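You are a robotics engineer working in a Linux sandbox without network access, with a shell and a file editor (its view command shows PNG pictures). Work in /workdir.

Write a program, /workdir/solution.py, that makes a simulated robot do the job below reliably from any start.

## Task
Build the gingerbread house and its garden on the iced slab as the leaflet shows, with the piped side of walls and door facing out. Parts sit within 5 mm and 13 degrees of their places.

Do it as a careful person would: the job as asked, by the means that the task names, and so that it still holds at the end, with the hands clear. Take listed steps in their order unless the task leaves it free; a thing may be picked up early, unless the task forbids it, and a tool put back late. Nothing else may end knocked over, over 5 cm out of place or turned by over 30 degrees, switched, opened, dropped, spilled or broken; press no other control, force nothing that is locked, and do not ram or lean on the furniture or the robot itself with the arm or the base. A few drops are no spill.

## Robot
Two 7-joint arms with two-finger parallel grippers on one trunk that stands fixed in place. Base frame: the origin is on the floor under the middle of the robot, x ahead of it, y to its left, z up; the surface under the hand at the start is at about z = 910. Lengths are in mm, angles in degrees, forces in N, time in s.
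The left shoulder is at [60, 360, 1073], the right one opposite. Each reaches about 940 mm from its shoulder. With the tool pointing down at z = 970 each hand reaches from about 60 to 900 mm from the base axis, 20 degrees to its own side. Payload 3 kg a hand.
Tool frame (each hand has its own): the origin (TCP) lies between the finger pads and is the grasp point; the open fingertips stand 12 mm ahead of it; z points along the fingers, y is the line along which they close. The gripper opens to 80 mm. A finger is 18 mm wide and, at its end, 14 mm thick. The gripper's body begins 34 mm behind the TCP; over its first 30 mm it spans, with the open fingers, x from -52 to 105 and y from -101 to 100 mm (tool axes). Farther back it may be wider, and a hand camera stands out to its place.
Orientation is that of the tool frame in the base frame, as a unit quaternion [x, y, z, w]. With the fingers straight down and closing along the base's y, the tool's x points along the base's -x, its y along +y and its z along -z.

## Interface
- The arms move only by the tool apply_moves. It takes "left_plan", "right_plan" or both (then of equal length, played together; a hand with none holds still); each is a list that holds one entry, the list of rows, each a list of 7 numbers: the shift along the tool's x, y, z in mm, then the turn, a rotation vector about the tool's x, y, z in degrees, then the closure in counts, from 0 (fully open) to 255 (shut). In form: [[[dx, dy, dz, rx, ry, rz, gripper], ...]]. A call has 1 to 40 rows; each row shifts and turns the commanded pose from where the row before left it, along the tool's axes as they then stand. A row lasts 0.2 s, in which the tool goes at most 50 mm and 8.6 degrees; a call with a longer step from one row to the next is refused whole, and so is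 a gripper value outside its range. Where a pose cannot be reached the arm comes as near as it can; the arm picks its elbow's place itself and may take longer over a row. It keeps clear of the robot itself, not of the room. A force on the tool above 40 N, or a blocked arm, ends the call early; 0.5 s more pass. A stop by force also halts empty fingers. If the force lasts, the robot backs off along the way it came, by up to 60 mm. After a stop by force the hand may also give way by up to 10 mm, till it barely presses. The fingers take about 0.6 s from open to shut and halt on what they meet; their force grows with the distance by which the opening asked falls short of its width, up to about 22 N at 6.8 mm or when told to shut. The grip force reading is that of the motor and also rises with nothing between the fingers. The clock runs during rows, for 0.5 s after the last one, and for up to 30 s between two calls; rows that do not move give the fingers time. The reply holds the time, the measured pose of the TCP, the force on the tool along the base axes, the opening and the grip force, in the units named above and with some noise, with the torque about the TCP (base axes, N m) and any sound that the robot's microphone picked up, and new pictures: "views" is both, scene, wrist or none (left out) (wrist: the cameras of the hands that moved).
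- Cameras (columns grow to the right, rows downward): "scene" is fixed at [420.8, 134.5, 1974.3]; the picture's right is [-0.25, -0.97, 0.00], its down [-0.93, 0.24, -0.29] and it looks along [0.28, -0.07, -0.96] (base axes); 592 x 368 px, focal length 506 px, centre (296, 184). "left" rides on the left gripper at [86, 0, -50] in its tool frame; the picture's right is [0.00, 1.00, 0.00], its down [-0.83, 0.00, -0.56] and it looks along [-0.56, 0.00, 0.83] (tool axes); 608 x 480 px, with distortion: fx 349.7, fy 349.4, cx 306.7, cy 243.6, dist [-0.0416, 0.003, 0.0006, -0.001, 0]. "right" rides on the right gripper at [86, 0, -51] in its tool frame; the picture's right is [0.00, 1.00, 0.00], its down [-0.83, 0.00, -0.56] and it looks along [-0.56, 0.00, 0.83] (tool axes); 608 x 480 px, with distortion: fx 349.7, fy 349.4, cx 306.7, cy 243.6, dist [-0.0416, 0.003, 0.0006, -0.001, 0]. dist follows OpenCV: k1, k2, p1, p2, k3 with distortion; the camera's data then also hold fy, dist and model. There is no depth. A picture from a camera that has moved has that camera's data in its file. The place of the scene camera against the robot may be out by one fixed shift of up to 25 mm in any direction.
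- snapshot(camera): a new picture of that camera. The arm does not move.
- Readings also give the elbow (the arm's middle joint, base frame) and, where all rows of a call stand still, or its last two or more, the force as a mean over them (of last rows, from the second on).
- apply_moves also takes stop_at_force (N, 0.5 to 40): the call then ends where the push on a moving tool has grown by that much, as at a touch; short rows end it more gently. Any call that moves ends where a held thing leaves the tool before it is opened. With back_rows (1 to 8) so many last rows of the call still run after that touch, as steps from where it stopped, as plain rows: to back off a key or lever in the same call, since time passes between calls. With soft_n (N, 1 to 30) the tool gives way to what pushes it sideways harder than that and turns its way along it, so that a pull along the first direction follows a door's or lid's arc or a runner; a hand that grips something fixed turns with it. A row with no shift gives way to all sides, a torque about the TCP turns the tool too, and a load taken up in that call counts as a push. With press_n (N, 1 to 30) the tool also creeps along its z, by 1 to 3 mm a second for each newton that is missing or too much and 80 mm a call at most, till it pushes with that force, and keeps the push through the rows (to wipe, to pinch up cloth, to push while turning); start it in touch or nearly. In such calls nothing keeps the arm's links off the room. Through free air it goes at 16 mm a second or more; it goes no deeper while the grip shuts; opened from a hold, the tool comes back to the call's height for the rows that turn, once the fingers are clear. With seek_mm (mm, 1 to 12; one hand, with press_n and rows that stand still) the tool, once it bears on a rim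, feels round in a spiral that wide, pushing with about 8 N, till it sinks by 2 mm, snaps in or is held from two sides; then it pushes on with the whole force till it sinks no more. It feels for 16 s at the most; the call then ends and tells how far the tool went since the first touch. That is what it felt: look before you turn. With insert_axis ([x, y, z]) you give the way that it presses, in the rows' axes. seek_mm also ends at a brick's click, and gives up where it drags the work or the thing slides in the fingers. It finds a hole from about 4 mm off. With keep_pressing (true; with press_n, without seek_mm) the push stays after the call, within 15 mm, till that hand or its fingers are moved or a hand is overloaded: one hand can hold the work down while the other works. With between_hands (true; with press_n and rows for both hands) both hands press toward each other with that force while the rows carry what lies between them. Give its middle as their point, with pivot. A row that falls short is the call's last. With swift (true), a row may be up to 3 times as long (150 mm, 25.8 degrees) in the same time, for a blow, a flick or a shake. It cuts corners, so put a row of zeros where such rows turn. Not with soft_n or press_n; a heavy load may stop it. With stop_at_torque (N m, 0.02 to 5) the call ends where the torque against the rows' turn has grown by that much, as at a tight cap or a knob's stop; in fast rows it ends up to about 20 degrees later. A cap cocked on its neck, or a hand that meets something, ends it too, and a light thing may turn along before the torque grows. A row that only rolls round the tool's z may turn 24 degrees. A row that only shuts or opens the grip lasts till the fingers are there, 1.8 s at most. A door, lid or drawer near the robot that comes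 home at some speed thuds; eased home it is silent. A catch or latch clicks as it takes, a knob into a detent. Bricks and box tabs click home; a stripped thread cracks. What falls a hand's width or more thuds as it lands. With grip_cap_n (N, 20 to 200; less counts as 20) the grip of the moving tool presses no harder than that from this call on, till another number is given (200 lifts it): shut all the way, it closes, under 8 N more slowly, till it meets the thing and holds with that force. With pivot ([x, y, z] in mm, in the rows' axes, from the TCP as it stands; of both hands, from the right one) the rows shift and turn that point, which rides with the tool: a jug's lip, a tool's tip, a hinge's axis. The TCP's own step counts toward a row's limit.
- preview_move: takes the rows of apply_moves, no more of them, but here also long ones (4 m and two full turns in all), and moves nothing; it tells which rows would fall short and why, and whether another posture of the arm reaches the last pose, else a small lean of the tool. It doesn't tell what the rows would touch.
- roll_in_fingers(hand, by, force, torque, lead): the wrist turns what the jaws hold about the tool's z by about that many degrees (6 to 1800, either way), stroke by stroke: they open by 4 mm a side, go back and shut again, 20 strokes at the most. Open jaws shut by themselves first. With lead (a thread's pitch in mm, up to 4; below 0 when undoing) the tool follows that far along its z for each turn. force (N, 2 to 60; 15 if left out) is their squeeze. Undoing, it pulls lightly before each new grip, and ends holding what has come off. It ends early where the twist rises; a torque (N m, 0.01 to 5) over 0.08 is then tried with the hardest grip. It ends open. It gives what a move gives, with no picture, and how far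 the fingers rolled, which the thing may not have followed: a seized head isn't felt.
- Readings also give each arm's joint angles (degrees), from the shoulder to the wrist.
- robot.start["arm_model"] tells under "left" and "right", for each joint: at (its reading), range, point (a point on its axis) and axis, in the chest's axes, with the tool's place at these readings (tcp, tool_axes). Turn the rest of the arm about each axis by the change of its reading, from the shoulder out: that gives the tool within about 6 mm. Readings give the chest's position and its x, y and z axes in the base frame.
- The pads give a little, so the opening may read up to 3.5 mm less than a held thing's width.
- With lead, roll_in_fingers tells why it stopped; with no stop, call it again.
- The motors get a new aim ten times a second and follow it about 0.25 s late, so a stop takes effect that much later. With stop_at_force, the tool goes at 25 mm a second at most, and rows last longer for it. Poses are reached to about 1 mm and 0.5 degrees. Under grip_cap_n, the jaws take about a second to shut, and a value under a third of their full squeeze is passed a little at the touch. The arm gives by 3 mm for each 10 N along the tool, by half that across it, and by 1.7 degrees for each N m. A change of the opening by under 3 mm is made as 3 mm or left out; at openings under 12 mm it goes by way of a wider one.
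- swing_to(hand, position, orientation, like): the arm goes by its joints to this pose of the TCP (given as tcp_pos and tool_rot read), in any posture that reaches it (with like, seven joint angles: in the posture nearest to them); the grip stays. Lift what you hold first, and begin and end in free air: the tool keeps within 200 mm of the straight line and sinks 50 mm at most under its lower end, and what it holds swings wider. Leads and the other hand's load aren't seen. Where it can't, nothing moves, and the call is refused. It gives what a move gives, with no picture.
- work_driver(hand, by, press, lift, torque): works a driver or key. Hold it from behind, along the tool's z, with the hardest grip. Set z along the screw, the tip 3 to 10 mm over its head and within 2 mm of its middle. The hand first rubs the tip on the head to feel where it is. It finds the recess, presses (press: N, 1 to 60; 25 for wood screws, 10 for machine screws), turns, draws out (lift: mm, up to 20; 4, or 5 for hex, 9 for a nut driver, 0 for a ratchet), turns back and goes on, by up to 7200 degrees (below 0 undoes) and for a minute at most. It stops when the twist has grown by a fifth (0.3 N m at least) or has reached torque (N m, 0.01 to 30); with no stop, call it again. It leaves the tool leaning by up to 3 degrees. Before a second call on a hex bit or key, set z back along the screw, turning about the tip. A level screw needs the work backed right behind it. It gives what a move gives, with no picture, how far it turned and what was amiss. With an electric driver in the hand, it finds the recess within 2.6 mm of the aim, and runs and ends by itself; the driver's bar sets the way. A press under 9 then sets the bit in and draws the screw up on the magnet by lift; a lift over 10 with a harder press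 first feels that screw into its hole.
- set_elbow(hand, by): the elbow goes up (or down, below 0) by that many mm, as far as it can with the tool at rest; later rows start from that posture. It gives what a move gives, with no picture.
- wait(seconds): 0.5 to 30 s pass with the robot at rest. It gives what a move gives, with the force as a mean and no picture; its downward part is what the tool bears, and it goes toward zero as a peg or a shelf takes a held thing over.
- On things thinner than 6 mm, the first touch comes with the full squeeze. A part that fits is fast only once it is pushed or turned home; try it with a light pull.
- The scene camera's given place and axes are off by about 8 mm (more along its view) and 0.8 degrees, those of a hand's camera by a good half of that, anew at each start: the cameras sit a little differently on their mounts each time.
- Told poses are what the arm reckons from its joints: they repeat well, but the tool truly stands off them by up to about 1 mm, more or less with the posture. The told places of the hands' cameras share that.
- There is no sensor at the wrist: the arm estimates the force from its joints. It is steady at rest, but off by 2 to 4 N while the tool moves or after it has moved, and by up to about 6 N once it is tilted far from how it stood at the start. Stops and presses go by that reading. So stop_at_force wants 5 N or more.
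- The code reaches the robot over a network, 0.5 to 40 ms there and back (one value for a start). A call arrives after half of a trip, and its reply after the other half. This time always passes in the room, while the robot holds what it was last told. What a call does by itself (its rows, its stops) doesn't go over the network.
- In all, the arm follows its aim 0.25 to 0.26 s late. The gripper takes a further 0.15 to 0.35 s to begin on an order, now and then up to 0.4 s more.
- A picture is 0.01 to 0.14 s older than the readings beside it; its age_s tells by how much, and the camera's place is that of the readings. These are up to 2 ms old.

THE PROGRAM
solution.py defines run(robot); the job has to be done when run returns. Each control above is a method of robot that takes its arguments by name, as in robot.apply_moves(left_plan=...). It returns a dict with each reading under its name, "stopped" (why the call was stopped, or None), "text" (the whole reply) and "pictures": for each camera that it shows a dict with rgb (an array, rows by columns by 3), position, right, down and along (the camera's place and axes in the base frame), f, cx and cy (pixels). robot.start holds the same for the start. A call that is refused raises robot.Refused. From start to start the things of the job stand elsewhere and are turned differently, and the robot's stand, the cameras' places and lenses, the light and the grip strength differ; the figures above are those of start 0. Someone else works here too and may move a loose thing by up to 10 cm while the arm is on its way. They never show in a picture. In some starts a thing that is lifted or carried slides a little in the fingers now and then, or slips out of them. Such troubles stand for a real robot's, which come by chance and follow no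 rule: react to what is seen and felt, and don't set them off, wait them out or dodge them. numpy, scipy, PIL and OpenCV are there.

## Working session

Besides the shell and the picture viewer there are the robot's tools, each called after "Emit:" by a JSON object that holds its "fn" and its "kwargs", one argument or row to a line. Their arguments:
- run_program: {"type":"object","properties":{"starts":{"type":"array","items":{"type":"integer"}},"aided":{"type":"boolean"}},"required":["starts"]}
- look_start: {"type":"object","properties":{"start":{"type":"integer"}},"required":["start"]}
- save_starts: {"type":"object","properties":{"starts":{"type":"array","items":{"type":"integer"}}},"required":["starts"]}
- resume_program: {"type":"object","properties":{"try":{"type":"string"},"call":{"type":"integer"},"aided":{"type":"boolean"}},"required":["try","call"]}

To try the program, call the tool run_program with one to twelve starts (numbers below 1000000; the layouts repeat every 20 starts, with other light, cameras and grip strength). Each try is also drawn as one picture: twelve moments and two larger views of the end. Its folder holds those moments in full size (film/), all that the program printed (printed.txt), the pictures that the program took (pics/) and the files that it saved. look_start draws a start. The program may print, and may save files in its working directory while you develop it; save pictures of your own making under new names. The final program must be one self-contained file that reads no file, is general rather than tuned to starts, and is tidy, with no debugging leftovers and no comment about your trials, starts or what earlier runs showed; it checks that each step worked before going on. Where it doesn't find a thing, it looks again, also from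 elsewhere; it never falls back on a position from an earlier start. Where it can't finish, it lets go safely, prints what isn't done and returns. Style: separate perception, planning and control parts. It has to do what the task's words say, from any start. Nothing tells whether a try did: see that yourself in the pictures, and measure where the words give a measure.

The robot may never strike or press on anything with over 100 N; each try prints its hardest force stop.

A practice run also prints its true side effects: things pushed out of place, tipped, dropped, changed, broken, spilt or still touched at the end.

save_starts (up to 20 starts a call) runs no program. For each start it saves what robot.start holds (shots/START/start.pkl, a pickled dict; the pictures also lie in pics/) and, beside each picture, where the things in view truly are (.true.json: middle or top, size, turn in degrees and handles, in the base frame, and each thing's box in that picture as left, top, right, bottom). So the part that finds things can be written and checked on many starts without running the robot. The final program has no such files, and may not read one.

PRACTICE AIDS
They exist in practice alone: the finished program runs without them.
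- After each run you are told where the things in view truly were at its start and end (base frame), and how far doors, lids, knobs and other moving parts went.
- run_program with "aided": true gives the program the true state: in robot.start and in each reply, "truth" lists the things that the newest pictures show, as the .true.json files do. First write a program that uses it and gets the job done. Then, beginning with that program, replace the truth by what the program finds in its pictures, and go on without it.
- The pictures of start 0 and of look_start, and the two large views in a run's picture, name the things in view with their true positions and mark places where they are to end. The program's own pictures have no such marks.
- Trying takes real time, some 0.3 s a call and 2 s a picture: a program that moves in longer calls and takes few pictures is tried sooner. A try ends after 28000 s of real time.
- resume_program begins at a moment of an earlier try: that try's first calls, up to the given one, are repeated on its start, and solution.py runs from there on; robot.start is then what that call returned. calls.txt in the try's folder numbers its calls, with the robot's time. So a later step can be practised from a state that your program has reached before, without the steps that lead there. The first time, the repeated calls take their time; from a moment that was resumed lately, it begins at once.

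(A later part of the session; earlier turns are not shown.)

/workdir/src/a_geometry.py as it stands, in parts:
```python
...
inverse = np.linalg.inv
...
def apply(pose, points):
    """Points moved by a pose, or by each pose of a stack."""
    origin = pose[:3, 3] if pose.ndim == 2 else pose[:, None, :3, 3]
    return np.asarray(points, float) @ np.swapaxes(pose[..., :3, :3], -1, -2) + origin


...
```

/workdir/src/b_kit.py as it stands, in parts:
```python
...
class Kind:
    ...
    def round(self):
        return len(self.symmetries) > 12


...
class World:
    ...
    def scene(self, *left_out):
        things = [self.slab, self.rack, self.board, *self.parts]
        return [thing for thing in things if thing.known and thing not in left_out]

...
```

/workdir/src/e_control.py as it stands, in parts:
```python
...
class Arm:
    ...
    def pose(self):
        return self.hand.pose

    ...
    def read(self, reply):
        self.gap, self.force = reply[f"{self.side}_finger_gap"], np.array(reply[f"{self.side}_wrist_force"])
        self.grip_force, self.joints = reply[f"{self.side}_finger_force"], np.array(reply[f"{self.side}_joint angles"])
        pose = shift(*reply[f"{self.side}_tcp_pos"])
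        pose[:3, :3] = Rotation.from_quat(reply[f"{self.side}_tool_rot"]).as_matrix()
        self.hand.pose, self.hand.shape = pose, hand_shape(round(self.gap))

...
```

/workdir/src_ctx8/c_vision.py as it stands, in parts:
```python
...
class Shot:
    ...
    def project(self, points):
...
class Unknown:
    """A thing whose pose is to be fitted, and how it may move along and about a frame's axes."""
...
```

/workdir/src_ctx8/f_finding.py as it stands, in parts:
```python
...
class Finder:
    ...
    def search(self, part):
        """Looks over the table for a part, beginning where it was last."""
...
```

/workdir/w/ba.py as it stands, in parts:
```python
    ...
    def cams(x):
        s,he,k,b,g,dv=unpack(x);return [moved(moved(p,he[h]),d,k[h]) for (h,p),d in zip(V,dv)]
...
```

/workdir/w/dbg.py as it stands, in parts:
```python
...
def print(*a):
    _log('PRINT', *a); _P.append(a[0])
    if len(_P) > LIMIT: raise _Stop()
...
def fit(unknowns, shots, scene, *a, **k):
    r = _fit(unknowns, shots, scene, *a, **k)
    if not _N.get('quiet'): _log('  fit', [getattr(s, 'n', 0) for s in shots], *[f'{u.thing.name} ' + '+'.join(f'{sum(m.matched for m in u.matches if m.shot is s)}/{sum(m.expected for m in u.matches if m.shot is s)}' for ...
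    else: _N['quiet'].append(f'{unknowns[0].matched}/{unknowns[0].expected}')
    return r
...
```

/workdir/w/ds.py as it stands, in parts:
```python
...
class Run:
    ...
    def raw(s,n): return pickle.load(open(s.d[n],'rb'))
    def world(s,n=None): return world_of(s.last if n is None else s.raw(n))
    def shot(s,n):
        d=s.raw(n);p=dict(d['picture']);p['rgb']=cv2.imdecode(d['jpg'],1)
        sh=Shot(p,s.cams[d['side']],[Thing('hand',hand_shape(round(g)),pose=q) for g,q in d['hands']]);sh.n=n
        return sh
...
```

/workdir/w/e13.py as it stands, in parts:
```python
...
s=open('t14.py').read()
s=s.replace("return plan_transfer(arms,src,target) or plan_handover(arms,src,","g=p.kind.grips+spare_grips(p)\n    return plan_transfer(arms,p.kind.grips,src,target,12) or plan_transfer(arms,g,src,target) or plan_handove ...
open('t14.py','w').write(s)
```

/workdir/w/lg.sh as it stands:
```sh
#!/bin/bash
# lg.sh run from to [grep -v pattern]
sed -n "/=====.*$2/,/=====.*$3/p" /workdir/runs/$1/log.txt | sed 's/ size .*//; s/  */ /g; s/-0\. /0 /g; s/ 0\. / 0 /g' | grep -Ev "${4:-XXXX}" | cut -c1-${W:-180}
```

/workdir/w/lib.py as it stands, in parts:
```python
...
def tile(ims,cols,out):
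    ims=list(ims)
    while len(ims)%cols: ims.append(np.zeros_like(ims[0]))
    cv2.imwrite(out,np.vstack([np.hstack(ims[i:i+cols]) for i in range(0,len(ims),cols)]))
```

View /workdir/pics/v.png

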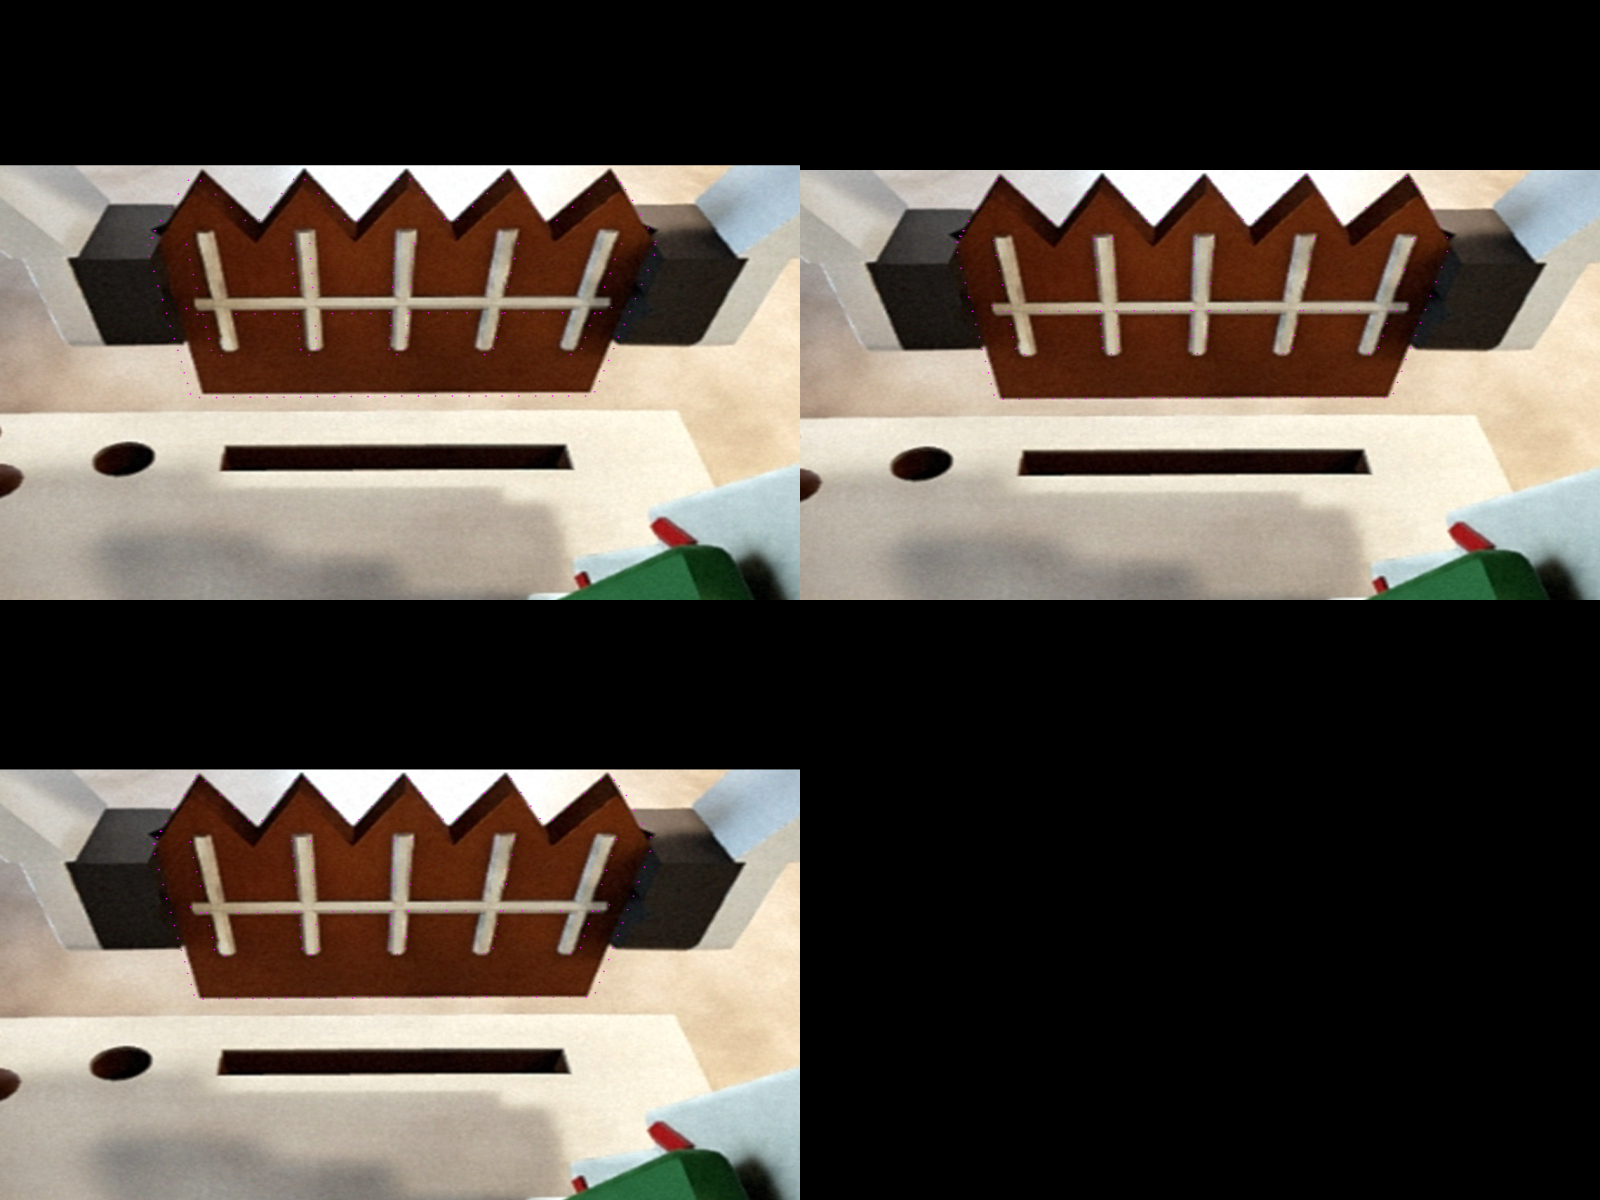

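```bash
cd /workdir; for r in 017_start107 019_start113 023_start122 023_start131 023_start139; do echo $r; W=170 w/lg.sh $r "set in the right fence" "set in the left stick" | grep -E "plan|measured|fit \[[0-9]+, [0-9]+\] (left|right) fence" | awk '/fit/{if(!s)print; s=1; next} {s=0; print}' | grep -v "^$" | head -14; done
```

```text
017_start107
[814 294s] plan right fence | left g0.2 c0.0 gap25 at[ 0 0. 27.] z[ 0.01 -0.26 -0.97] | left g0.2 c0.3 gap25 at[ 0 0. 27.] z[ 0.01 0.26 -0.97]
[832 297s] fit [243, 244] right fence 60/69+26/27 d[ 0.67 0.55 0.13 -0.25 -0.29 0.01] slab 128/139+169/177 d[-0.37 -0.64 0 0. 0 0 ]
[832 297s] measured [ 1.14 -1.2 31.45 0.41 0.33 -0.06] in hand [ 0.67 0.55 0.13 -0.25 -0.29 0.01] belief-truth [-0.29 -0.19 -0.55]
[835 297s] fit [245, 246] right fence 35/39+17/17 d[-0.08 0.25 -0.18 -0.17 -0.08 0.06] slab 37/68+134/147 d[-0.12 -0.13 0 0. 0 0.01]
[835 297s] measured [ 0.2 -0.17 11.3 0.18 -0.31 -0.51] in hand [ 0.59 0.25 -0.05 -0.17 -0.37 0.06] belief-truth [-0.28 0.52 0.3 ]
[843 298s] fit [247, 248] right fence 27/34+12/12 d[ 0.18 0.2 0.26 -0.18 0.01 -0.12] slab 11/21+116/128 d[ 0.11 -0.11 0 0. 0 -0.01]
[843 298s] measured [-0.02 -0.5 0.1 0.16 0.48 0.22] in hand [ 0.77 0.2 0.21 -0.18 -0.36 -0.12] belief-truth [-0.22 -0.23 0.1 ]
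[852 299s] fit [249, 250] right fence 94/107+46/47 d[ 0.11 0.61 0.3 0.16 -0.28 0.06] slab 154/164+154/162 d[ 0.08 0.05 0 0. 0 -0.03]
[856 300s] plan left fence | left g1.0 c0.0 gap78 at[ 0 0. 24.] z[-0.01 0 -1. ] | left g1.0 c0.0 gap78 at[ 0 0. 24.] z[0 0 -1.]
[872 302s] fit [255, 256] left fence 72/92+99/146 d[-0.73 0.27 1.64 -0.16 1.06 0.11] slab 185/203+141/148 d[ 0 -0.47 0 0 0 0.02]
[872 312s] measured [-1.06 0.5 28.57 0.39 0.83 -0.29] in hand [-0.73 0.27 1.64 -0.16 1.06 0.11] belief-truth [ 0.18 -0.3 -0.43]
[879 313s] fit [257, 258] left fence 51/63+65/123 d[ 0.29 0.43 -0.29 -0.31 -0.58 -0.14] slab 152/177+107/118 d[ 0.16 -0.09 0 0 0 -0.03]
[879 324s] measured [-0.36 -0.34 10.87 0.09 -0.67 -0.02] in hand [-0.46 0.44 1.34 -0.31 0.48 -0.14] belief-truth [ 0.56 -0.07 -0.13]
[886 324s] fit [259, 260] left fence 50/65+59/117 d[ 0.07 0.2 -0.13 -0.29 -0.35 -0.28] slab 153/177+107/118 d[-0.13 0.12 0 0 0 0.01]
019_start113
[865 252s] plan right fence | left g0.2 c0.0 gap25 at[ 0 0. 27.] z[ 0.02 -0.26 -0.97] | left g0.2 c0.1 gap25 at[ 0 0. 27.] z[0 0.26 -0.97]
[884 254s] fit [249, 250] right fence 59/74+19/19 d[-0.09 0.09 -0.26 -0.11 -0.31 0.18] slab 156/162+188/188 d[ 0.52 0.06 0 0. 0 0.02]
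[884 254s] measured [ 0.24 -0.44 31.03 0.04 0.21 -0.05] in hand [-0.09 0.09 -0.26 -0.11 -0.31 0.18] belief-truth [0.82 0.14 0.03]
[891 255s] fit [251, 252] right fence 38/52+18/19 d[ 0.27 0.16 -0.23 -0.26 0.12 0.04] slab 40/43+133/156 d[-0.07 -0.05 0 0 0 0.01]
[891 255s] measured [-0.45 0.45 10.82 -0.08 0.39 0.04] in hand [ 0.18 0.15 -0.49 -0.26 -0.2 0.04] belief-truth [ 0.41 0.16 -0.18]
[899 255s] fit [253, 254] right fence 31/44+12/13 d[ 0 0.17 0.17 -0.26 -0.02 0.16] slab 5/7+114/128 d[ 0.19 0 0 0 0 -0.01]
[899 255s] measured [ 0.12 -0.51 0.26 0.08 -0.29 -0.07] in hand [ 0.18 0.17 -0.33 -0.26 -0.21 0.16] belief-truth [0.23 0.18 0.26]
[908 256s] fit [255, 256] right fence 60/90+35/37 d[ 0.03 0.84 0.11 0.04 -0.24 -0.5 ] slab 135/138+172/177 d[-0.01 0.17 0 0 0 0.03]
[912 257s] plan left fence | left g1.0 c0.0 gap78 at[ 0 0. 24.] z[-0.01 0 -1. ] | left g1.0 c0.0 gap78 at[ 0 0. 24.] z[ 0 0 -1.]
[928 259s] fit [261, 262] left fence 97/115+110/138 d[-0.68 0.59 2.04 0.51 2.35 1.08] slab 176/188+147/153 d[ 0.14 -0.24 0 0 0 0.01]
[928 259s] measured [-0.58 0.48 28.18 -0.4 2.24 -0.92] in hand [-0.68 0.59 2.04 0.51 2.35 1.08] belief-truth [ 1.18 0.97 -0.83]
[935 260s] fit [263, 264] left fence 64/78+98/122 d[-0.09 0.38 -0.15 0.47 -0.45 1.11] slab 150/158+111/114 d[ 0.2 0.12 0 0 0 0.06]
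[935 260s] measured [-0.09 -0.22 11.25 0 -0.28 -0.45] in hand [-0.79 0.35 1.88 0.45 1.9 1.11] belief-truth [ 1.97 1.09 -0.75]
[939 260s] fit [265, 266] left fence 57/68+101/120 d[ 0.01 0.36 -0.03 0.61 0.22 1.12] slab 106/115+88/98 d[ 0.11 0.01 0 0 0 0.01]
023_start122
[892 330s] plan right fence | left g0.2 c0.0 gap25 at[ 0 0. 27.] z[-0.03 0.25 -0.97] | left g0.2 c1.0 gap25 at[ 0 0. 27.] z[ 0 0.26 -0.97]
[910 332s] fit [248, 249] right fence 63/75+24/25 d[-0.59 -0.08 0.71 -0.21 -0.08 -0.02] slab 140/164+180/182 d[-0.25 0.12 0 0. 0 0.01]
[910 332s] measured [ 0.54 0.19 30.77 0.14 0.66 -0.31] in hand [-0.59 -0.08 0.71 -0.21 -0.08 -0.02] belief-truth [-0.49 -0.3 -0.24]
[913 332s] fit [250, 251] right fence 38/44+23/26 d[ 0.16 -0.12 -0.43 0.02 0.04 -0.05] slab 69/87+159/167 d[ 0.07 0.26 0 0 0 0.01]
[913 332s] measured [ 0.31 0.17 11.02 0.09 -0.31 0.28] in hand [-0.43 -0.12 0.28 0.02 -0.05 -0.05] belief-truth [ 0.13 -0.06 0.02]
[917 333s] fit [252, 253] right fence 31/38+17/18 d[-0.26 0.02 -0.08 0.07 -0.05 0.05] slab 32/50+130/147 d[ 0.12 0.05 0 0. 0 -0.01]
[917 333s] measured [-0.08 0.51 0.43 0.3 -0.38 0.21] in hand [-0.69 0.02 0.2 0.07 -0.09 0.05] belief-truth [-0.34 -0.26 0.43]
[926 333s] fit [254, 255] right fence 80/105+19/20 d[-0.18 0.07 0.04 0.07 0.56 0.28] slab 151/168+167/169 d[-0.14 -0.18 0 0. 0 0 ]
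[930 334s] plan left fence | left g1.0 c0.0 gap78 at[ 0 0. 24.] z[-0.02 0 -1. ] | left g1.0 c0.0 gap78 at[ 0 0. 24.] z[0 0 -1.]
[947 337s] fit [260, 261] left fence 71/88+114/144 d[-1.76 -0.3 0.84 0.03 1.62 -0.3 ] slab 179/189+158/169 d[0.12 0.04 0 0. 0 0.02]
[947 337s] measured [ 2.14 -0.25 31.47 0.09 1.39 0.44] in hand [-1.76 -0.3 0.84 0.03 1.62 -0.3 ] belief-truth [-1.04 -0.02 -0.54]
[954 337s] fit [262, 263] left fence 40/65+98/120 d[-0.26 -0.38 -0.05 0.63 -0.09 0.37] slab 157/164+119/126 d[-0.11 0.02 0 0. 0 -0.02]
[954 348s] measured [-0.01 0.01 10.85 -0.84 0.27 -0.8 ] in hand [-2.02 -0.4 0.8 0.63 1.53 0.38] belief-truth [-1.61 0.49 -0.15]
[958 349s] fit [264, 265] left fence 40/62+94/121 d[-0.16 -0.2 -0.22 0.42 0.01 0.29] slab 158/164+119/127 d[-0.07 -0.07 0 0. 0 0.01]
023_start131
[876 224s] plan right fence | left g0.2 c0.0 gap25 at[ 0 0. 27.] z[-0.02 -0.26 -0.97] | left g0.2 c0.0 gap25 at[ 0 0. 27.] z[ 0 0.26 -0.97]
[895 226s] fit [238, 239] right fence 54/72+21/21 d[-2.01 0 0.06 -0.1 -0.7 0.03] slab 127/132+192/194 d[-0.33 1.17 0 0 0 0.08]
[895 226s] measured [-0.29 2.75 32.73 0.74 0.09 0.15] in hand [-2.01 0 0.06 -0.1 -0.7 0.03] belief-truth [-0.38 -0.83 -0.28]
[902 227s] fit [240, 241] right fence 41/47+20/20 d[ 0.15 -0.05 -0.17 0.01 -0.12 0.22] slab 57/66+158/165 d[-0.18 0.18 0 0 0 0.03]
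[902 227s] measured [ 0.03 -0.19 10.52 0.46 -0.05 -0.54] in hand [-1.86 -0.06 -0.12 0.01 -0.82 0.22] belief-truth [-0.79 -0.89 0.52]
[910 227s] fit [242, 243] right fence 34/43+14/14 d[-0.04 -0.28 -0.09 0.26 -0.22 0.14] slab 26/41+146/160 d[ 0.07 0.22 0 0 0 -0.01]
[910 227s] measured [ 0.88 1.16 0.49 0.36 -0.22 0.01] in hand [-1.9 -0.29 -0.21 0.26 -1.04 0.14] belief-truth [-0.52 -1.04 0.49]
[919 228s] fit [244, 245] right fence 77/104+38/42 d[-0.71 -0.6 0.12 -0.18 0.46 0 ] slab 148/151+171/199 d[ 0.05 -0.34 0 0 0 0.01]
[923 229s] plan left fence | left g1.0 c0.0 gap78 at[ 0 0. 24.] z[-0.01 0 -1. ] | left g1.0 c0.0 gap78 at[ 0 0. 24.] z[0 0 -1.]
[941 231s] fit [250, 251] left fence 39/86+120/153 d[-2.46 0.12 2.06 0.2 4.04 0.07] slab 202/215+161/167 d[-0.25 0.71 0 0 0 -0.01]
[941 241s] measured [ 0.44 0.57 29.1 -0.2 3.81 -0.18] in hand [-2.46 0.12 2.06 0.2 4.04 0.07] belief-truth [-2.14 -0.49 -0.94]
[948 242s] fit [252, 253] left fence 8/49+104/122 d[-0.65 0.02 0.09 0.11 0.42 0.19] slab 171/190+111/111 d[ 0.19 0.14 0 0 0 -0.02]
[948 253s] measured [ 0.22 0.03 10.84 0.24 0.67 0.06] in hand [-3.09 0 2.17 0.11 4.45 0.19] belief-truth [-2.67 0.36 -1.16]
[954 253s] fit [254, 255] left fence 3/41+99/113 d[-0.18 -0.02 -0.03 0.12 -0.18 -0.03] slab 150/161+103/103 d[-0.15 -0.29 0 0 0 -0.02]
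023_start139
[914 242s] plan right fence | left g0.2 c0.0 gap25 at[ 0 0. 27.] z[-0.04 0.25 -0.97] | left g0.2 c1.2 gap25 at[ 0 0. 27.] z[-0.01 0.26 -0.97]
[932 244s] fit [260, 261] right fence 72/81+23/24 d[-0.64 -0.05 -0.56 -0.11 0.01 0.17] slab 208/232+178/192 d[-0.11 0.33 0 0 0 0.05]
[932 244s] measured [ 0.7 0.83 30.98 -0.13 -0.05 -0.4 ] in hand [-0.64 -0.05 -0.56 -0.11 0.01 0.17] belief-truth [-0.43 0.15 -0.02]
[935 245s] fit [262, 263] right fence 42/54+23/24 d[-0.03 -0.05 -0.06 -0.05 0.01 0.21] slab 113/145+147/162 d[-0.03 0.18 0 0. 0 0.01]
[935 245s] measured [ 0.18 0.1 11.03 -0.06 -0.13 0.06] in hand [-0.67 -0.05 -0.62 -0.05 0.02 0.21] belief-truth [0.06 0.1 0.03]
[942 245s] fit [264, 265] right fence 31/43+19/20 d[-0.14 -0.08 -0.05 0.22 -0.17 0.38] slab 35/57+130/144 d[-0.04 0 0 0 0 0.02]
[942 245s] measured [ 0.43 0.28 0.24 0.11 -0.43 -0.05] in hand [-0.81 -0.08 -0.67 0.22 -0.15 0.38] belief-truth [-0.1 -0.08 0.24]
[951 246s] fit [266, 267] right fence 107/110+45/48 d[-0.15 -0.04 0.33 0.05 0.28 0.1 ] slab 156/181+156/165 d[ 0.06 -0.33 0 0 0 -0.03]
[956 247s] plan left fence | left g1.0 c0.0 gap78 at[ 0 0. 24.] z[-0.01 0 -1. ] | left g1.0 c0.0 gap78 at[ 0 0. 24.] z[0 0 -1.]
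[973 249s] fit [272, 273] left fence 74/92+98/136 d[-1.42 0.23 0.08 -0.72 1.38 -0.12] slab 186/205+143/150 d[-0.03 0.17 0 0 0 -0.01]
[973 249s] measured [ 1.48 -0.37 31.32 0.6 1.39 0.36] in hand [-1.42 0.23 0.08 -0.72 1.38 -0.12] belief-truth [ 0.49 -0.37 -0.68]
[980 250s] fit [274, 275] left fence 46/62+84/121 d[ 0.13 0.34 0.03 -0.69 -0.52 -0.42] slab 168/180+88/99 d[ 0.29 -0.08 0 0 0 0 ]
[980 261s] measured [-0.58 0.09 11.03 -0.14 -0.38 0.1 ] in hand [-1.29 0.35 0.1 -0.69 0.86 -0.43] belief-truth [1.12 0.17 0.03]
[987 261s] fit [276, 277] left fence 52/63+84/123 d[ 0.06 0.47 -0.02 -0.59 -0.28 -0.5 ] slab 168/180+79/104 d[ 0.13 0 0 0 0 -0.01]
```

```bash
cd /workdir/w; cat > t41.py <<'E'
"close-ups: how much farther does a held part look than the watcher and the model have it"
from ds import *
import re
for run in sys.argv[1:]:
    r=Run(run);L=open(f'/workdir/runs/{run}/log.txt').read().split('\n');seen={}
    print(run,[c.mount.value for c in r.cams.values()])
    for i,l in enumerate(L):
        m=re.search(r'fit \[(\d+), (\d+)\] ([a-z ]+) \d+/\d+\+\d+/\d+ d.* slab',l)
        if not m or m[3] in seen: continue
        a,b=int(m[1]),int(m[2]);d=r.raw(b)
        if d['world'][m[3]][1]!='hand': continue
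        seen[m[3]]=1
        w=r.world(b);p=[t for t in w.parts if t.name==m[3]][0];hand=d['hands'][d['side']=='right'][1]
        s0,s1=r.shot(a),r.shot(b);s1.error.spread[2]=6
        u=Unknown(p,[3,.5,3,.6,4.5,.6],hand)
        fit([u],[s0,s1],w.scene(),(8,4,2.5,2))
        T=d['truth'];T=T['things'] if isinstance(T,dict) else T;T=[t for t in T if 'centre' in t and m[3].split()[-1] in t['name']]
        e=min((p.middle-t['centre'] for t in T),key=np.linalg.norm) if T else None
        print(f'  {m[3]:17s}',d['side'][0],f'dz {s1.error.value[2]:5.1f}',[(sum(m.matched for m in u.matches if m.shot is s),sum(m.expected for m in u.matches if m.shot is s)) for s in (s0,s1)],u.offset.value[[0,2,4]],e)
E
OMP_NUM_THREADS=1 python3 t41.py 017_start107 019_start113 023_start122 023_start131 023_start139
```

```text
017_start107 [array([-4.2 , -0.72, -1.64, -0.19,  0.14,  0.3 ]), array([ 3.78, -2.56,  2.13,  0.2 ,  0.21, -0.12])]
  plain gable       l dz  -5.9 [(142, 146), (71, 78)] [ 1.43 -0.44 -0.11] [0.23 1.11 0.26]
  star gable        l dz  -5.9 [(139, 149), (47, 50)] [1.6  0.6  0.01] [ 0.7   1.1  -0.39]
  left side wall    l dz   0.0 [(81, 89), (38, 42)] [-0.33 -1.74 -0.46] [ 0.01 -0.62  1.04]
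  right side wall   l dz  -0.7 [(67, 71), (35, 38)] [-0.1  -0.73 -0.22] [-0.64 -0.5   1.23]
  chimney           r dz  -2.3 [(155, 180), (108, 118)] [-2.03  0.75  1.43] [ 1.69 -0.14  0.25]
  door              l dz  -3.1 [(28, 31), (26, 32)] [ 0.49 -1.59  0.11] [ 0.06 -0.25  1.16]
  right roof panel  r dz  -3.4 [(78, 114), (159, 202)] [-0.3  -2.26 -0.89] [ 1.02 -0.07  1.02]
  left roof panel   r dz  -2.8 [(141, 172), (132, 184)] [-0.52  0.36 -0.11] [-0.58 -0.22 -0.65]
  wafer roll        r dz   1.3 [(23, 49), (7, 22)] [ 2.98 -1.83  3.75] [-1.21  0.92  3.62]
  green tree        l dz  -0.8 [(71, 79), (43, 53)] [-0.5  -0.25  1.31] [0.12 0.46 0.18]
  white tree        l dz  -4.4 [(70, 75), (8, 10)] [-0.04 -0.63  0.38] [ 0.73 -0.11  0.42]
  red gumdrop       r dz  -2.6 [(6, 6), (28, 32)] [ 1.23 -0.2  -5.39] None
  green gumdrop     r dz  -0.4 [(32, 32), (30, 32)] [ 0.2   1.07 -2.86] None
  yellow gumdrop    r dz  -3.0 [(27, 30), (24, 30)] [ 0.58 -0.66 -0.7 ] None
  right fence       l dz  -0.2 [(60, 69), (29, 29)] [ 0.87 -0.21 -0.3 ] [-0.29 -0.09 -0.17]
  left fence        l dz  -2.9 [(73, 93), (116, 135)] [-1.25  0.96  2.36] [ 0.58 -0.28  0.25]
  left stick        r dz  -0.3 [(64, 67), (30, 33)] [ 0.58 -0.21  0.25] [-0.24 -0.09  0.71]
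  right stick       r dz  -0.5 [(51, 53), (31, 33)] [-0.49 -0.61  0.17] [0.29 0.54 0.21]
019_start113 [array([-3.82,  0.14,  2.72, -0.15,  0.14, -0.25]), array([ 0.92,  6.3 ,  2.65,  0.54, -0.19,  0.18])]
  plain gable       l dz  -3.2 [(139, 147), (43, 67)] [1.52 0.44 0.2 ] [ 0.91  1.31 -1.01]
  star gable        l dz  -5.4 [(130, 145), (43, 44)] [2.34 1.1  0.22] [ 0.48  1.35 -0.8 ]
  left side wall    l dz   1.9 [(90, 96), (39, 40)] [-0.09 -0.86  0.28] [-0.38  0.65 -1.14]
  right side wall   l dz   0.7 [(83, 93), (33, 34)] [-0.2  -0.51 -0.47] [ 0.99  0.4  -0.19]
  chimney           r dz  -5.7 [(130, 159), (67, 122)] [ 0.32 -2.09  6.83] [-0.96  0.28  2.16]
  door              l dz  -3.0 [(22, 24), (27, 27)] [-0.78 -0.95  1.66] [-0.44  0.06  1.04]
  right roof panel  r dz  -3.1 [(77, 93), (175, 203)] [ 0.14 -1.76 -0.52] [-1.1  0.3  1.1]
  left roof panel   l dz  -3.6 [(119, 137), (64, 75)] [-0.48 -0.68 -0.64] [-0.06 -0.12  1.66]
  wafer roll        r dz   1.1 [(75, 90), (34, 47)] [-1.3   0.67 -0.34] [ 0.61  0.11 -0.32]
  green tree        l dz   1.5 [(64, 73), (57, 70)] [ 0.49 -0.28 -0.01] [-0.05  0.36  0.05]
  white tree        l dz  -3.3 [(68, 77), (2, 2)] [-0.79 -0.52  0.13] [ 0.88  0.34 -0.78]
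  red gumdrop       l dz  -1.2 [(16, 16), (16, 21)] [-0.07  0.26 -0.1 ] None
  green gumdrop     r dz  -1.0 [(28, 29), (26, 28)] [-1.    1.17 -5.27] None
  yellow gumdrop    r dz  -2.3 [(22, 25), (25, 27)] [-0.8   0.2  -2.48] None
  right fence       l dz   0.9 [(59, 75), (19, 19)] [ 0.08  0.12 -0.35] [ 0.91  0.41 -0.3 ]
  left fence        l dz  -2.7 [(90, 113), (130, 143)] [-0.88  1.34  3.45] [ 1.27  1.13 -0.13]
  left stick        r dz  -1.0 [(60, 61), (28, 31)] [-0.02 -0.3   0.3 ] [ 0.33 -0.3   1.09]
  right stick       r dz  -0.7 [(40, 42), (30, 34)] [-0.09  0.22  0.61] [0.07 0.21 0.68]
023_start122 [array([ 1.21,  3.66, -5.03, -0.65,  0.16, -0.28]), array([-1.99, -2.94,  5.42, -0.15, -0.06, -0.04])]
  plain gable       l dz  -4.5 [(143, 146), (75, 79)] [1.04 0.46 0.15] [-0.14  0.6  -1.21]
  star gable        l dz  -1.0 [(129, 140), (69, 71)] [0.67 0.06 0.33] [ 0.23  1.12 -0.26]
  left side wall    l dz  -3.7 [(76, 85), (87, 87)] [ 0.94 -0.69 -0.03] [0.21 0.45 1.09]
  right side wall   l dz  -3.0 [(69, 72), (82, 83)] [-0.86 -0.99 -0.51] [ 0.22 -0.36  0.09]
  chimney           r dz  -0.5 [(138, 162), (99, 104)] [-2.26  0.59  1.05] [ 0.92 -0.49  0.33]
  door              l dz  -3.3 [(32, 32), (31, 31)] [-0.18 -1.92  1.71] [-0.52  0.25  1.16]
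  right roof panel  r dz  -1.8 [(106, 129), (131, 185)] [-0.68 -1.03  0.5 ] [ 0.11 -0.98  0.5 ]
  left roof panel   r dz  -2.9 [(116, 158), (149, 189)] [ 0.85 -1.32 -0.32] [-0.25  0.29  1.54]
  wafer roll        r dz   0.6 [(52, 67), (27, 37)] [-1.12  0.83 -0.05] [-0.65 -0.62  0.07]
  green tree        l dz  -0.2 [(68, 81), (20, 26)] [0.07 0.76 0.33] [-0.11  0.48 -0.25]
  white tree        l dz   0.9 [(60, 77), (1, 2)] [-0.57 -1.93 -0.03] [ 0.71 -0.01  0.57]
  red gumdrop       r dz  -1.6 [(28, 28), (19, 22)] [-1.01  0.43  0.5 ] None
  green gumdrop     r dz  -0.8 [(24, 28), (25, 31)] [-0.11  1.23 -3.71] None
  yellow gumdrop    r dz  -1.2 [(25, 31), (22, 29)] [-0.93  0.35 -0.71] None
  right fence       l dz  -0.4 [(63, 74), (25, 26)] [-0.63  0.56 -0.03] [-0.49 -0.37 -0.11]
  left fence        l dz  -2.8 [(72, 88), (132, 144)] [-1.14 -0.41  2.29] [-0.36  0.05  0.71]
  left stick        r dz   0.2 [(47, 51), (36, 40)] [-0.44  0.08  0.13] [-0.06  0.21  0.12]
  right stick       r dz   0.0 [(51, 61), (31, 34)] [-0.13  0.79  0.14] [-0.23  0.27  0.01]
023_start131 [array([ 5.37, -3.41,  0.72, -0.59,  0.05,  0.12]), array([ 2.7 ,  1.93, -0.22,  0.05, -0.66,  0.05])]
  plain gable       l dz  -3.7 [(132, 137), (44, 44)] [ 0.06  0.43 -0.23] [-0.19  0.39 -0.93]
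  star gable        l dz  -0.5 [(119, 121), (53, 53)] [-1.39  0.53 -0.14] [-0.07 -0.23 -0.33]
  left side wall    l dz   0.8 [(82, 85), (30, 30)] [-0.48 -0.38 -0.36] [ 1.18  0.36 -0.51]
  right side wall   l dz  -0.0 [(62, 77), (43, 45)] [-1.15  0.03  0.29] [ 1.39 -0.42 -0.74]
  chimney           r dz  -3.8 [(153, 178), (83, 106)] [-0.31 -0.89  0.73] [-0.19 -1.54  1.48]
  door              l dz  -2.4 [(31, 33), (26, 26)] [-0.9  -0.98  0.67] [-0.61 -0.27 -0.14]
  right roof panel  r dz  -2.8 [(84, 118), (156, 204)] [-0.75 -1.1  -0.29] [ 0.12 -1.62  1.08]
  left roof panel   l dz  -1.3 [(126, 139), (110, 149)] [ 0.03 -0.54 -0.29] [0.27 0.34 0.4 ]
  wafer roll        l dz   0.8 [(89, 93), (26, 31)] [-0.25  1.46 -0.04] [ 0.53 -0.03 -0.17]
  green tree        l dz   1.4 [(73, 79), (50, 54)] [-0.52  0.83 -0.18] [ 0.06 -0.84 -0.43]
  white tree        l dz   1.7 [(99, 102), (17, 18)] [ 0.03  0.25 -0.53] [ 0.06  0.25 -0.64]
  red gumdrop       r dz  -3.2 [(6, 6), (11, 15)] [-0.64 -0.03 -0.15] None
  green gumdrop     r dz  -0.5 [(22, 27), (28, 31)] [-1.2   0.87 -1.64] None
  yellow gumdrop    r dz  -2.3 [(22, 26), (26, 28)] [-0.06  0.41 -0.66] None
  right fence       l dz  -2.6 [(56, 75), (18, 19)] [-2.18  1.17 -0.82] [-0.71 -0.72 -1.4 ]
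  left fence        l dz  -1.8 [(65, 86), (128, 150)] [-1.5   0.87  3.78] [-1.19 -0.06  0.25]
  left stick        l dz   1.5 [(36, 37), (32, 37)] [-0.24  1.1  -0.02] [ 0.61 -0.28 -0.6 ]
  right stick       r dz  -0.2 [(43, 45), (32, 36)] [ 0.68 -0.73 -0.18] [-0.14 -1.27  0.54]
023_start139 [array([ 4.84, -1.49, -4.97, -0.44, -0.07,  0.12]), array([ 1.76, -3.67,  7.  , -0.  ,  0.38,  0.08])]
  plain gable       l dz  -1.8 [(141, 146), (55, 56)] [ 0.37 -0.37  0.23] [0.48 0.1  0.06]
  star gable        l dz  -1.8 [(121, 142), (59, 59)] [ 0.43 -0.24 -0.33] [ 0.24  0.43 -0.26]
  left side wall    l dz  -2.5 [(80, 85), (48, 48)] [ 0.72 -1.69 -0.09] [1.01 0.05 0.29]
  right side wall   l dz  -3.6 [(97, 105), (40, 50)] [-1.59 -0.76 -0.11] [ 0.81 -0.38 -0.24]
  chimney           r dz  -2.9 [(77, 98), (106, 119)] [-0.83 -0.08  0.94] [0.2  0.05 1.69]
  door              l dz  -2.9 [(31, 33), (34, 34)] [-1.45 -0.23  0.17] [-1.16  0.04  0.36]
  right roof panel  r dz  -1.8 [(88, 110), (166, 201)] [-0.83 -0.17 -0.83] [-0.21  0.09  0.68]
  left roof panel   r dz  -2.4 [(125, 163), (141, 187)] [ 0.76 -1.13 -0.25] [-0.84  0.14  0.99]
  wafer roll        r dz   1.1 [(56, 65), (25, 34)] [-0.95  1.16 -0.33] [-0.22 -0.16 -0.75]
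  green tree        l dz   0.1 [(71, 82), (31, 34)] [ 0.02  0.37 -0.09] [ 0.15 -0.52 -0.57]
  white tree        l dz  -1.9 [(68, 74), (14, 18)] [-0.92 -1.04 -0.27] [ 1.1  -0.03  0.05]
  red gumdrop       r dz  -1.3 [(19, 19), (16, 21)] [-1.63  1.19  0.34] None
  green gumdrop     r dz  -1.7 [(27, 27), (25, 29)] [ 0.8  -0.15 -2.02] None
  yellow gumdrop    r dz  -2.6 [(14, 17), (23, 29)] [ 0.84 -0.73 -0.55] None
  right fence       l dz  -2.7 [(71, 80), (18, 20)] [-0.83 -0.39  0.02] [-0.47  0.02 -0.24]
  left fence        l dz  -1.6 [(72, 90), (124, 136)] [-2.    0.11  2.57] [ 0.96 -0.4  -0.7 ]
  left stick        r dz   0.7 [(61, 63), (32, 35)] [-0.32  0.8   0.08] [-0.36 -0.78 -0.4 ]
  right stick       r dz   0.6 [(38, 39), (35, 38)] [ 0.22  0.62 -0.32] [-0.02 -0.59  0.38]
```

```bash
cd /workdir/w; cat > t42.py <<'E'
from ds import *
import re
for run in sys.argv[1:]:
    r=Run(run);L=open(f'/workdir/runs/{run}/log.txt').read().split('\n');o=[]
    for i,l in enumerate(L):
        m=re.search(r'fit \[(\d+), (\d+)\] ([a-z ]+) \d+/\d+\+\d+/\d+ d.* slab',l)
        if not m or m[3] not in('left fence','door','chimney','red gumdrop'): continue
        a,b=int(m[1]),int(m[2]);d=r.raw(b)
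        if d['world'][m[3]][1]!='hand' or b in [x[0] for x in o]: continue
        w=r.world(b);s1=r.shot(b);s1.error.spread[:3]=[2,2,6]
        u=Unknown(w.slab,[.01]*6);fit([u],[s1],w.scene(),(6,4,2.5,2));o.append((b,m[3],d['side'][0],u.matched,s1.error.value[:3].round(1)))
    print(run,*[f'{x[1][:4]} {x[2]} {x[3]} {x[4]}' for x in o],sep='\n  ')
E
OMP_NUM_THREADS=1 python3 t42.py 017_start107 023_start122 023_start131 | sed 's/  */ /g'
```

```text
017_start107
 chim r 88 [-1.2 0. 0.3]
 chim r 88 [-0.3 0.2 0. ]
 chim r 88 [-0.4 0.2 0.1]
 chim r 78 [-0.5 -0.1 0.3]
 door l 316 [-1.2 -0.5 0. ]
 door l 264 [-0.8 -0.3 -0. ]
 door l 92 [-0.5 -0.3 0.2]
 door l 97 [-0.6 -0.2 -0.1]
 door l 315 [-1. -0.7 -0.1]
 door l 281 [-0.6 -0.4 0.2]
 door l 99 [-0.6 -0.2 0. ]
 door l 71 [-0.6 -0.2 0. ]
 red r 235 [-1.1 -0. 0.4]
 red r 205 [-0.4 -0.1 0. ]
 red r 162 [-0.2 0. 0.1]
 left l 139 [0.7 0.2 0.1]
 left l 107 [ 0.1 -0. 0.2]
 left l 107 [0. 0.3 0.2]
 left l 93 [0.1 0.4 0. ]
 left l 111 [-0.2 0.1 0.1]
 left l 60 [0.1 0.1 0.2]
023_start122
 chim r 71 [-0. -0.2 0.2]
 chim r 64 [ 0.1 -0.3 0.4]
 chim r 53 [-0.1 -0. 0.3]
 door l 308 [-0.1 -0.2 0.1]
 door l 283 [ 0.3 -0.1 0.2]
 door l 88 [ 0. -0.1 0.1]
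 door l 78 [ 0.1 -0. -0.1]
 red r 148 [-0.2 -0.2 -0. ]
 red r 106 [-0.4 -0.1 0.1]
 red r 75 [-0.3 -0. 0.1]
 left l 158 [0.3 0.2 0.2]
 left l 118 [ 0.5 -0.3 0. ]
 left l 119 [ 0.2 -0.1 -0.1]
 left l 79 [ 0.3 -0.2 0.1]
023_start131
 chim r 86 [-1.5 0.1 0.1]
 chim r 27 [-0.8 -0.3 1. ]
 chim r 26 [-0.5 -0.1 -0.2]
 door l 298 [ 0.9 -0.1 0.3]
 door l 259 [ 0.4 -0.4 0.3]
 door l 71 [ 0.5 0.1 -0.2]
 door l 48 [ 0.4 -0.2 -0. ]
 red r 177 [-0.8 0.6 -0. ]
 red r 128 [-0.5 0.6 0.2]
 red r 92 [-0.5 0.1 0.2]
 left l 161 [ 1.4 -0.5 0.2]
 left l 111 [ 0.9 -0.4 0.3]
 left l 103 [ 0.3 -0.6 0. ]
 left l 162 [ 0.8 -0.9 -0.1]
 left l 114 [ 0.3 -0.5 0.2]
 left l 108 [ 0.5 -0.5 0.3]
 left l 59 [ 0.5 -0.4 0.4]
 left l 179 [ 1.2 -0.5 0.2]
 left l 129 [ 0.7 -0.4 0.4]
 left l 88 [ 0.7 -0.5 0.2]
```

```bash
cd /workdir/w; cat > t43.py <<'E'
from ds import *
def face(shot,pose,x,yr,zr,s,shape):
    a=np.arange(yr[0],yr[1],1/s);b=np.arange(zr[1],zr[0],-1/s);A,B=np.meshgrid(a,b)
    sg=np.sign(apply(inverse(pose),shot.pose[:3,3])[0])
    uv=shot.project(apply(pose,np.dstack([A*0+x*sg,A,B]))).astype('f4')
    im=np.uint8(np.clip(cv2.remap(shot.rgb,uv[...,0],uv[...,1],cv2.INTER_CUBIC)*1.3,0,255))[:,:,::-1].copy()
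    for c,p in shape.pieces:
        cv2.polylines(im,[cv2.convexHull(np.int32(np.c_[(p[:,1]-yr[0])*s,(zr[1]-p[:,2])*s]))],True,(0,255,0),1)
    return im
ims=[]
for run,a,b in(('023_start131',250,251),('017_start107',255,256),('023_start122',260,261),('023_start139',272,273)):
    r=Run(run);w=r.world(b);p=[t for t in w.parts if t.name=='left fence'][0];d=r.raw(b);hand=d['hands'][0][1];s0,s1=r.shot(a),r.shot(b)
    g=Unknown(w.slab,[1,1,0,0,0,.3],w.slab.pose);fit([g],[s0,s1],w.scene(),(6,4,2))
    u=Unknown(p,[3,.5,3,.6,1,.6],hand);s0.error.spread[:]=1e-4;fit([u],[s0],w.scene(),(8,4,2.5,2));print(u.offset.value,u.matched,u.expected,p.middle,[(t['centre'],t['tilt']) for t in d['truth'] if 'fence' in t['name'] and t['centre'][2]>950])
    ims.append(face(s1,p.pose,3.5,(-35,35),(-4,42),11,p.shape))
tile(ims,2,'/workdir/pics/v.png')
E
python3 t43.py
```

```text
[-0.17  0.07  1.44 -0.42  0.44 -0.67] 75 89 [567.84 210.49 968.66] [([568.0, 211.0, 969.0], 1)]
[-0.79 -0.08  0.65  0.29 -1.34 -0.81] 78 91 [570.43 120.29 968.55] [([570.0, 121.0, 968.0], 1)]
[-0.42  0.08 -0.23 -0.42 -0.16 -0.61] 83 91 [534.15  45.57 971.53] [([534.0, 46.0, 971.0], 1)]
[-1.33 -0.18 -0.15  0.16 -0.91 -0.64] 78 90 [522.62  23.15 970.55] [([522.0, 24.0, 971.0], 1)]
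```

View /workdir/pics/v.png

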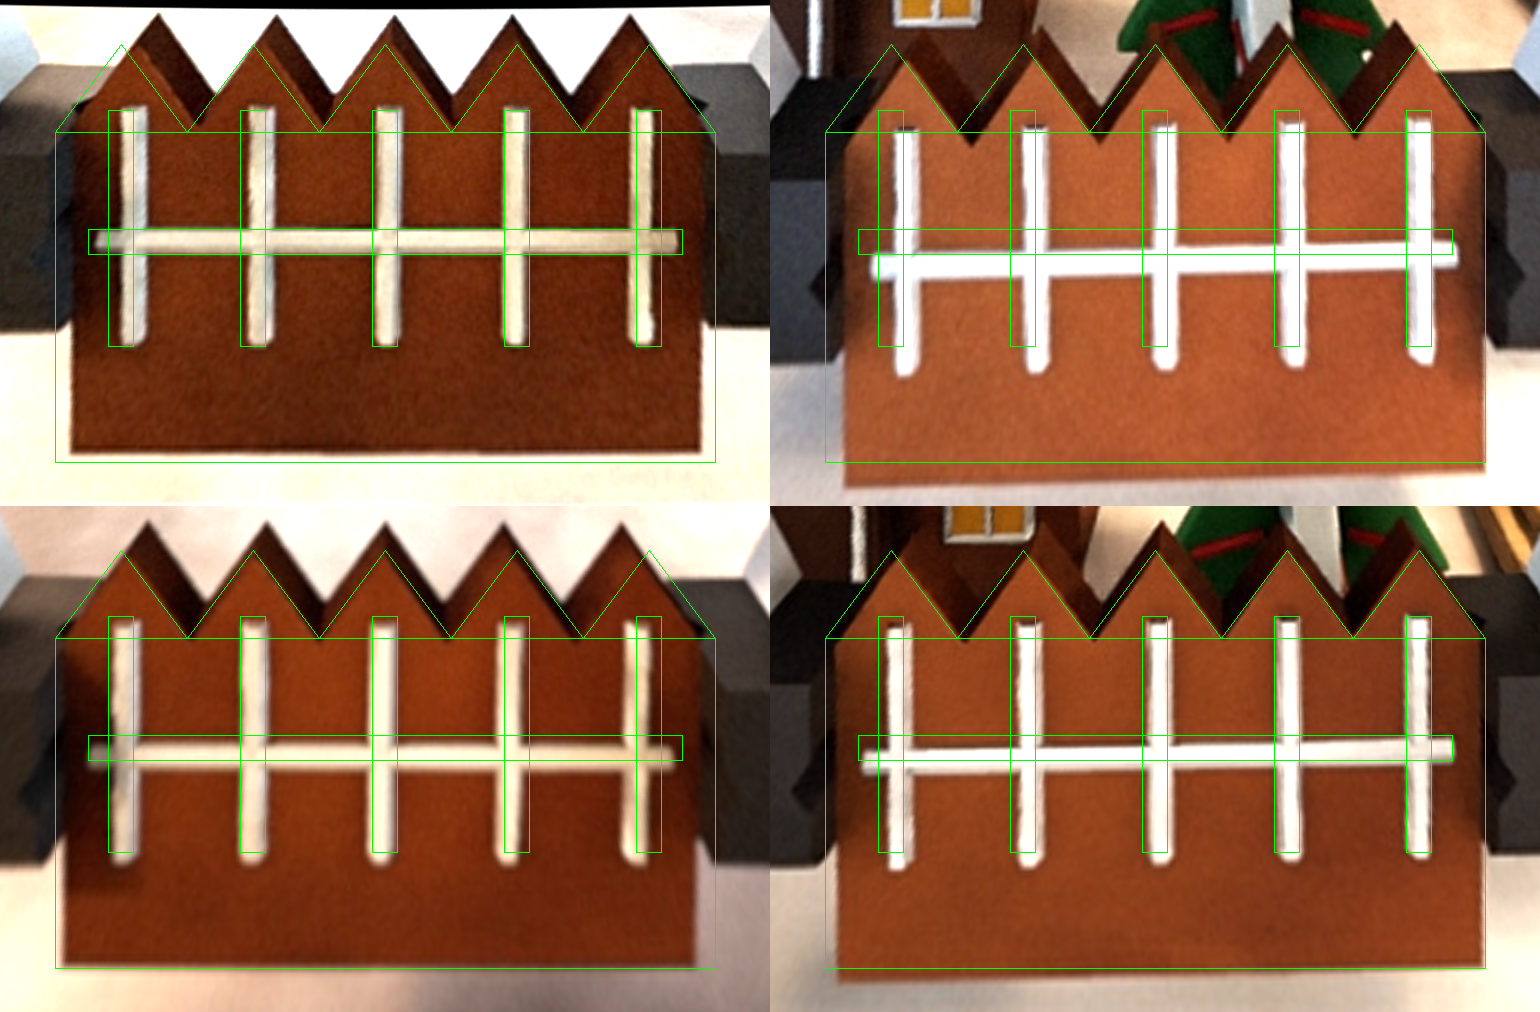

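```bash
cd /workdir/w; cat > t44.py <<'E'
from ds import *
ims=[]
for run in('023_start131','017_start107'):
    r=Run(run);gaps={}
    for n in sorted(r.d):
        d=r.raw(n)
        if d['side']=='left' and not any(c=='hand' for p,c in d['world'].values()): gaps.setdefault(round(d['hands'][0][0]/20),n)
    print(gaps)
    for n in list(gaps.values())[:2]:
        d=r.raw(n);g,hand=d['hands'][0];s=r.shot(n);k=10
        a=np.arange(-60,60,1/k);b=np.arange(-8,16,1/k);A,B=np.meshgrid(a,b)
        uv=s.project(apply(hand,np.dstack([A*0+9,A,B]))).astype('f4')
        im=np.uint8(np.clip(cv2.remap(s.rgb,uv[...,0],uv[...,1],cv2.INTER_CUBIC)*1.5,0,255))[:,:,::-1].copy()
        for y in(-g/2,g/2): cv2.line(im,(int((y+60)*k),0),(int((y+60)*k),300),(0,255,0))
        cv2.line(im,(0,20*k),(1200,20*k),(0,255,0));ims.append(im);print(n,g)
cv2.imwrite('/workdir/pics/v.png',np.vstack(ims))
E
python3 t44.py
```

```text
{4: 1}
1 80.0
{4: 1}
1 80.0
```

View /workdir/pics/v.png

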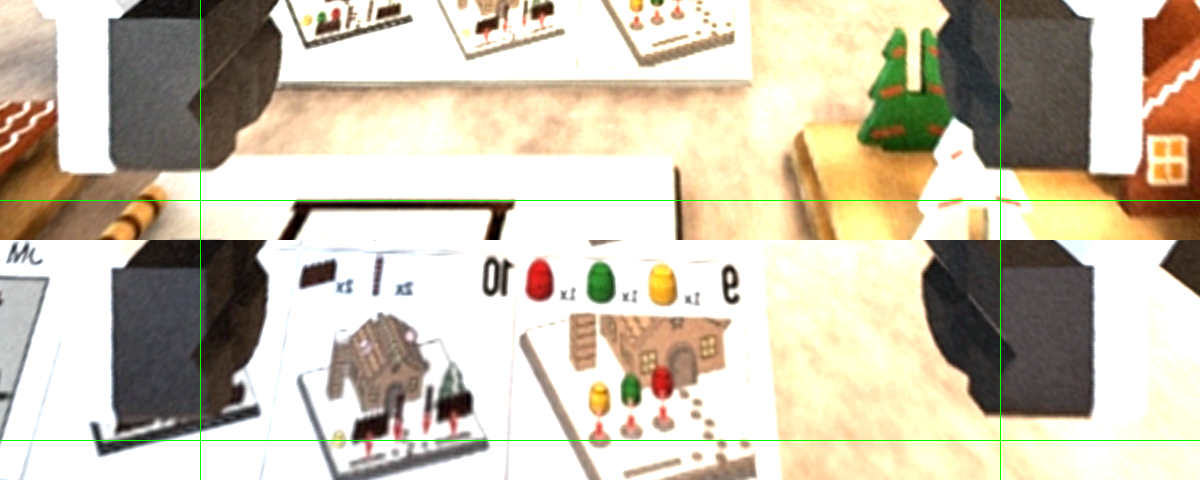

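```bash
cd /workdir/w; cat > t44.py <<'E'
from ds import *
ims=[]
for run in('023_start131','017_start107'):
    r=Run(run);gaps={}
    for n in sorted(r.d):
        d=r.raw(n)
        if d['side']=='left': gaps.setdefault(round(d['hands'][0][0]/20),n)
    print(gaps)
    for n in [gaps[4],gaps[3],gaps[0]]:
        d=r.raw(n);g,hand=d['hands'][0];s=r.shot(n);k=12
        a=np.arange(-60,60,1/k);b=np.arange(-8,12,1/k);A,B=np.meshgrid(a,b)
        uv=s.project(apply(hand,np.dstack([A*0+9,A,B]))).astype('f4')
        im=np.uint8(np.clip(cv2.remap(s.rgb,uv[...,0],uv[...,1],cv2.INTER_CUBIC)*1.2,0,255))[:,:,::-1].copy()
        for y in(-g/2-9,g/2+9): cv2.line(im,(int((y+60)*k),0),(int((y+60)*k),80),(0,255,0))
        ims.append(im);print(n,g)
cv2.imwrite('/workdir/pics/v.png',np.vstack(ims))
E
python3 t44.py
```

```text
{4: 1, 0: 53, 2: 117, 1: 145, 3: 251}
1 80.0
251 57.2
53 6.5
{4: 1, 0: 50, 2: 117, 3: 256}
1 80.0
256 57.6
50 6.7
```

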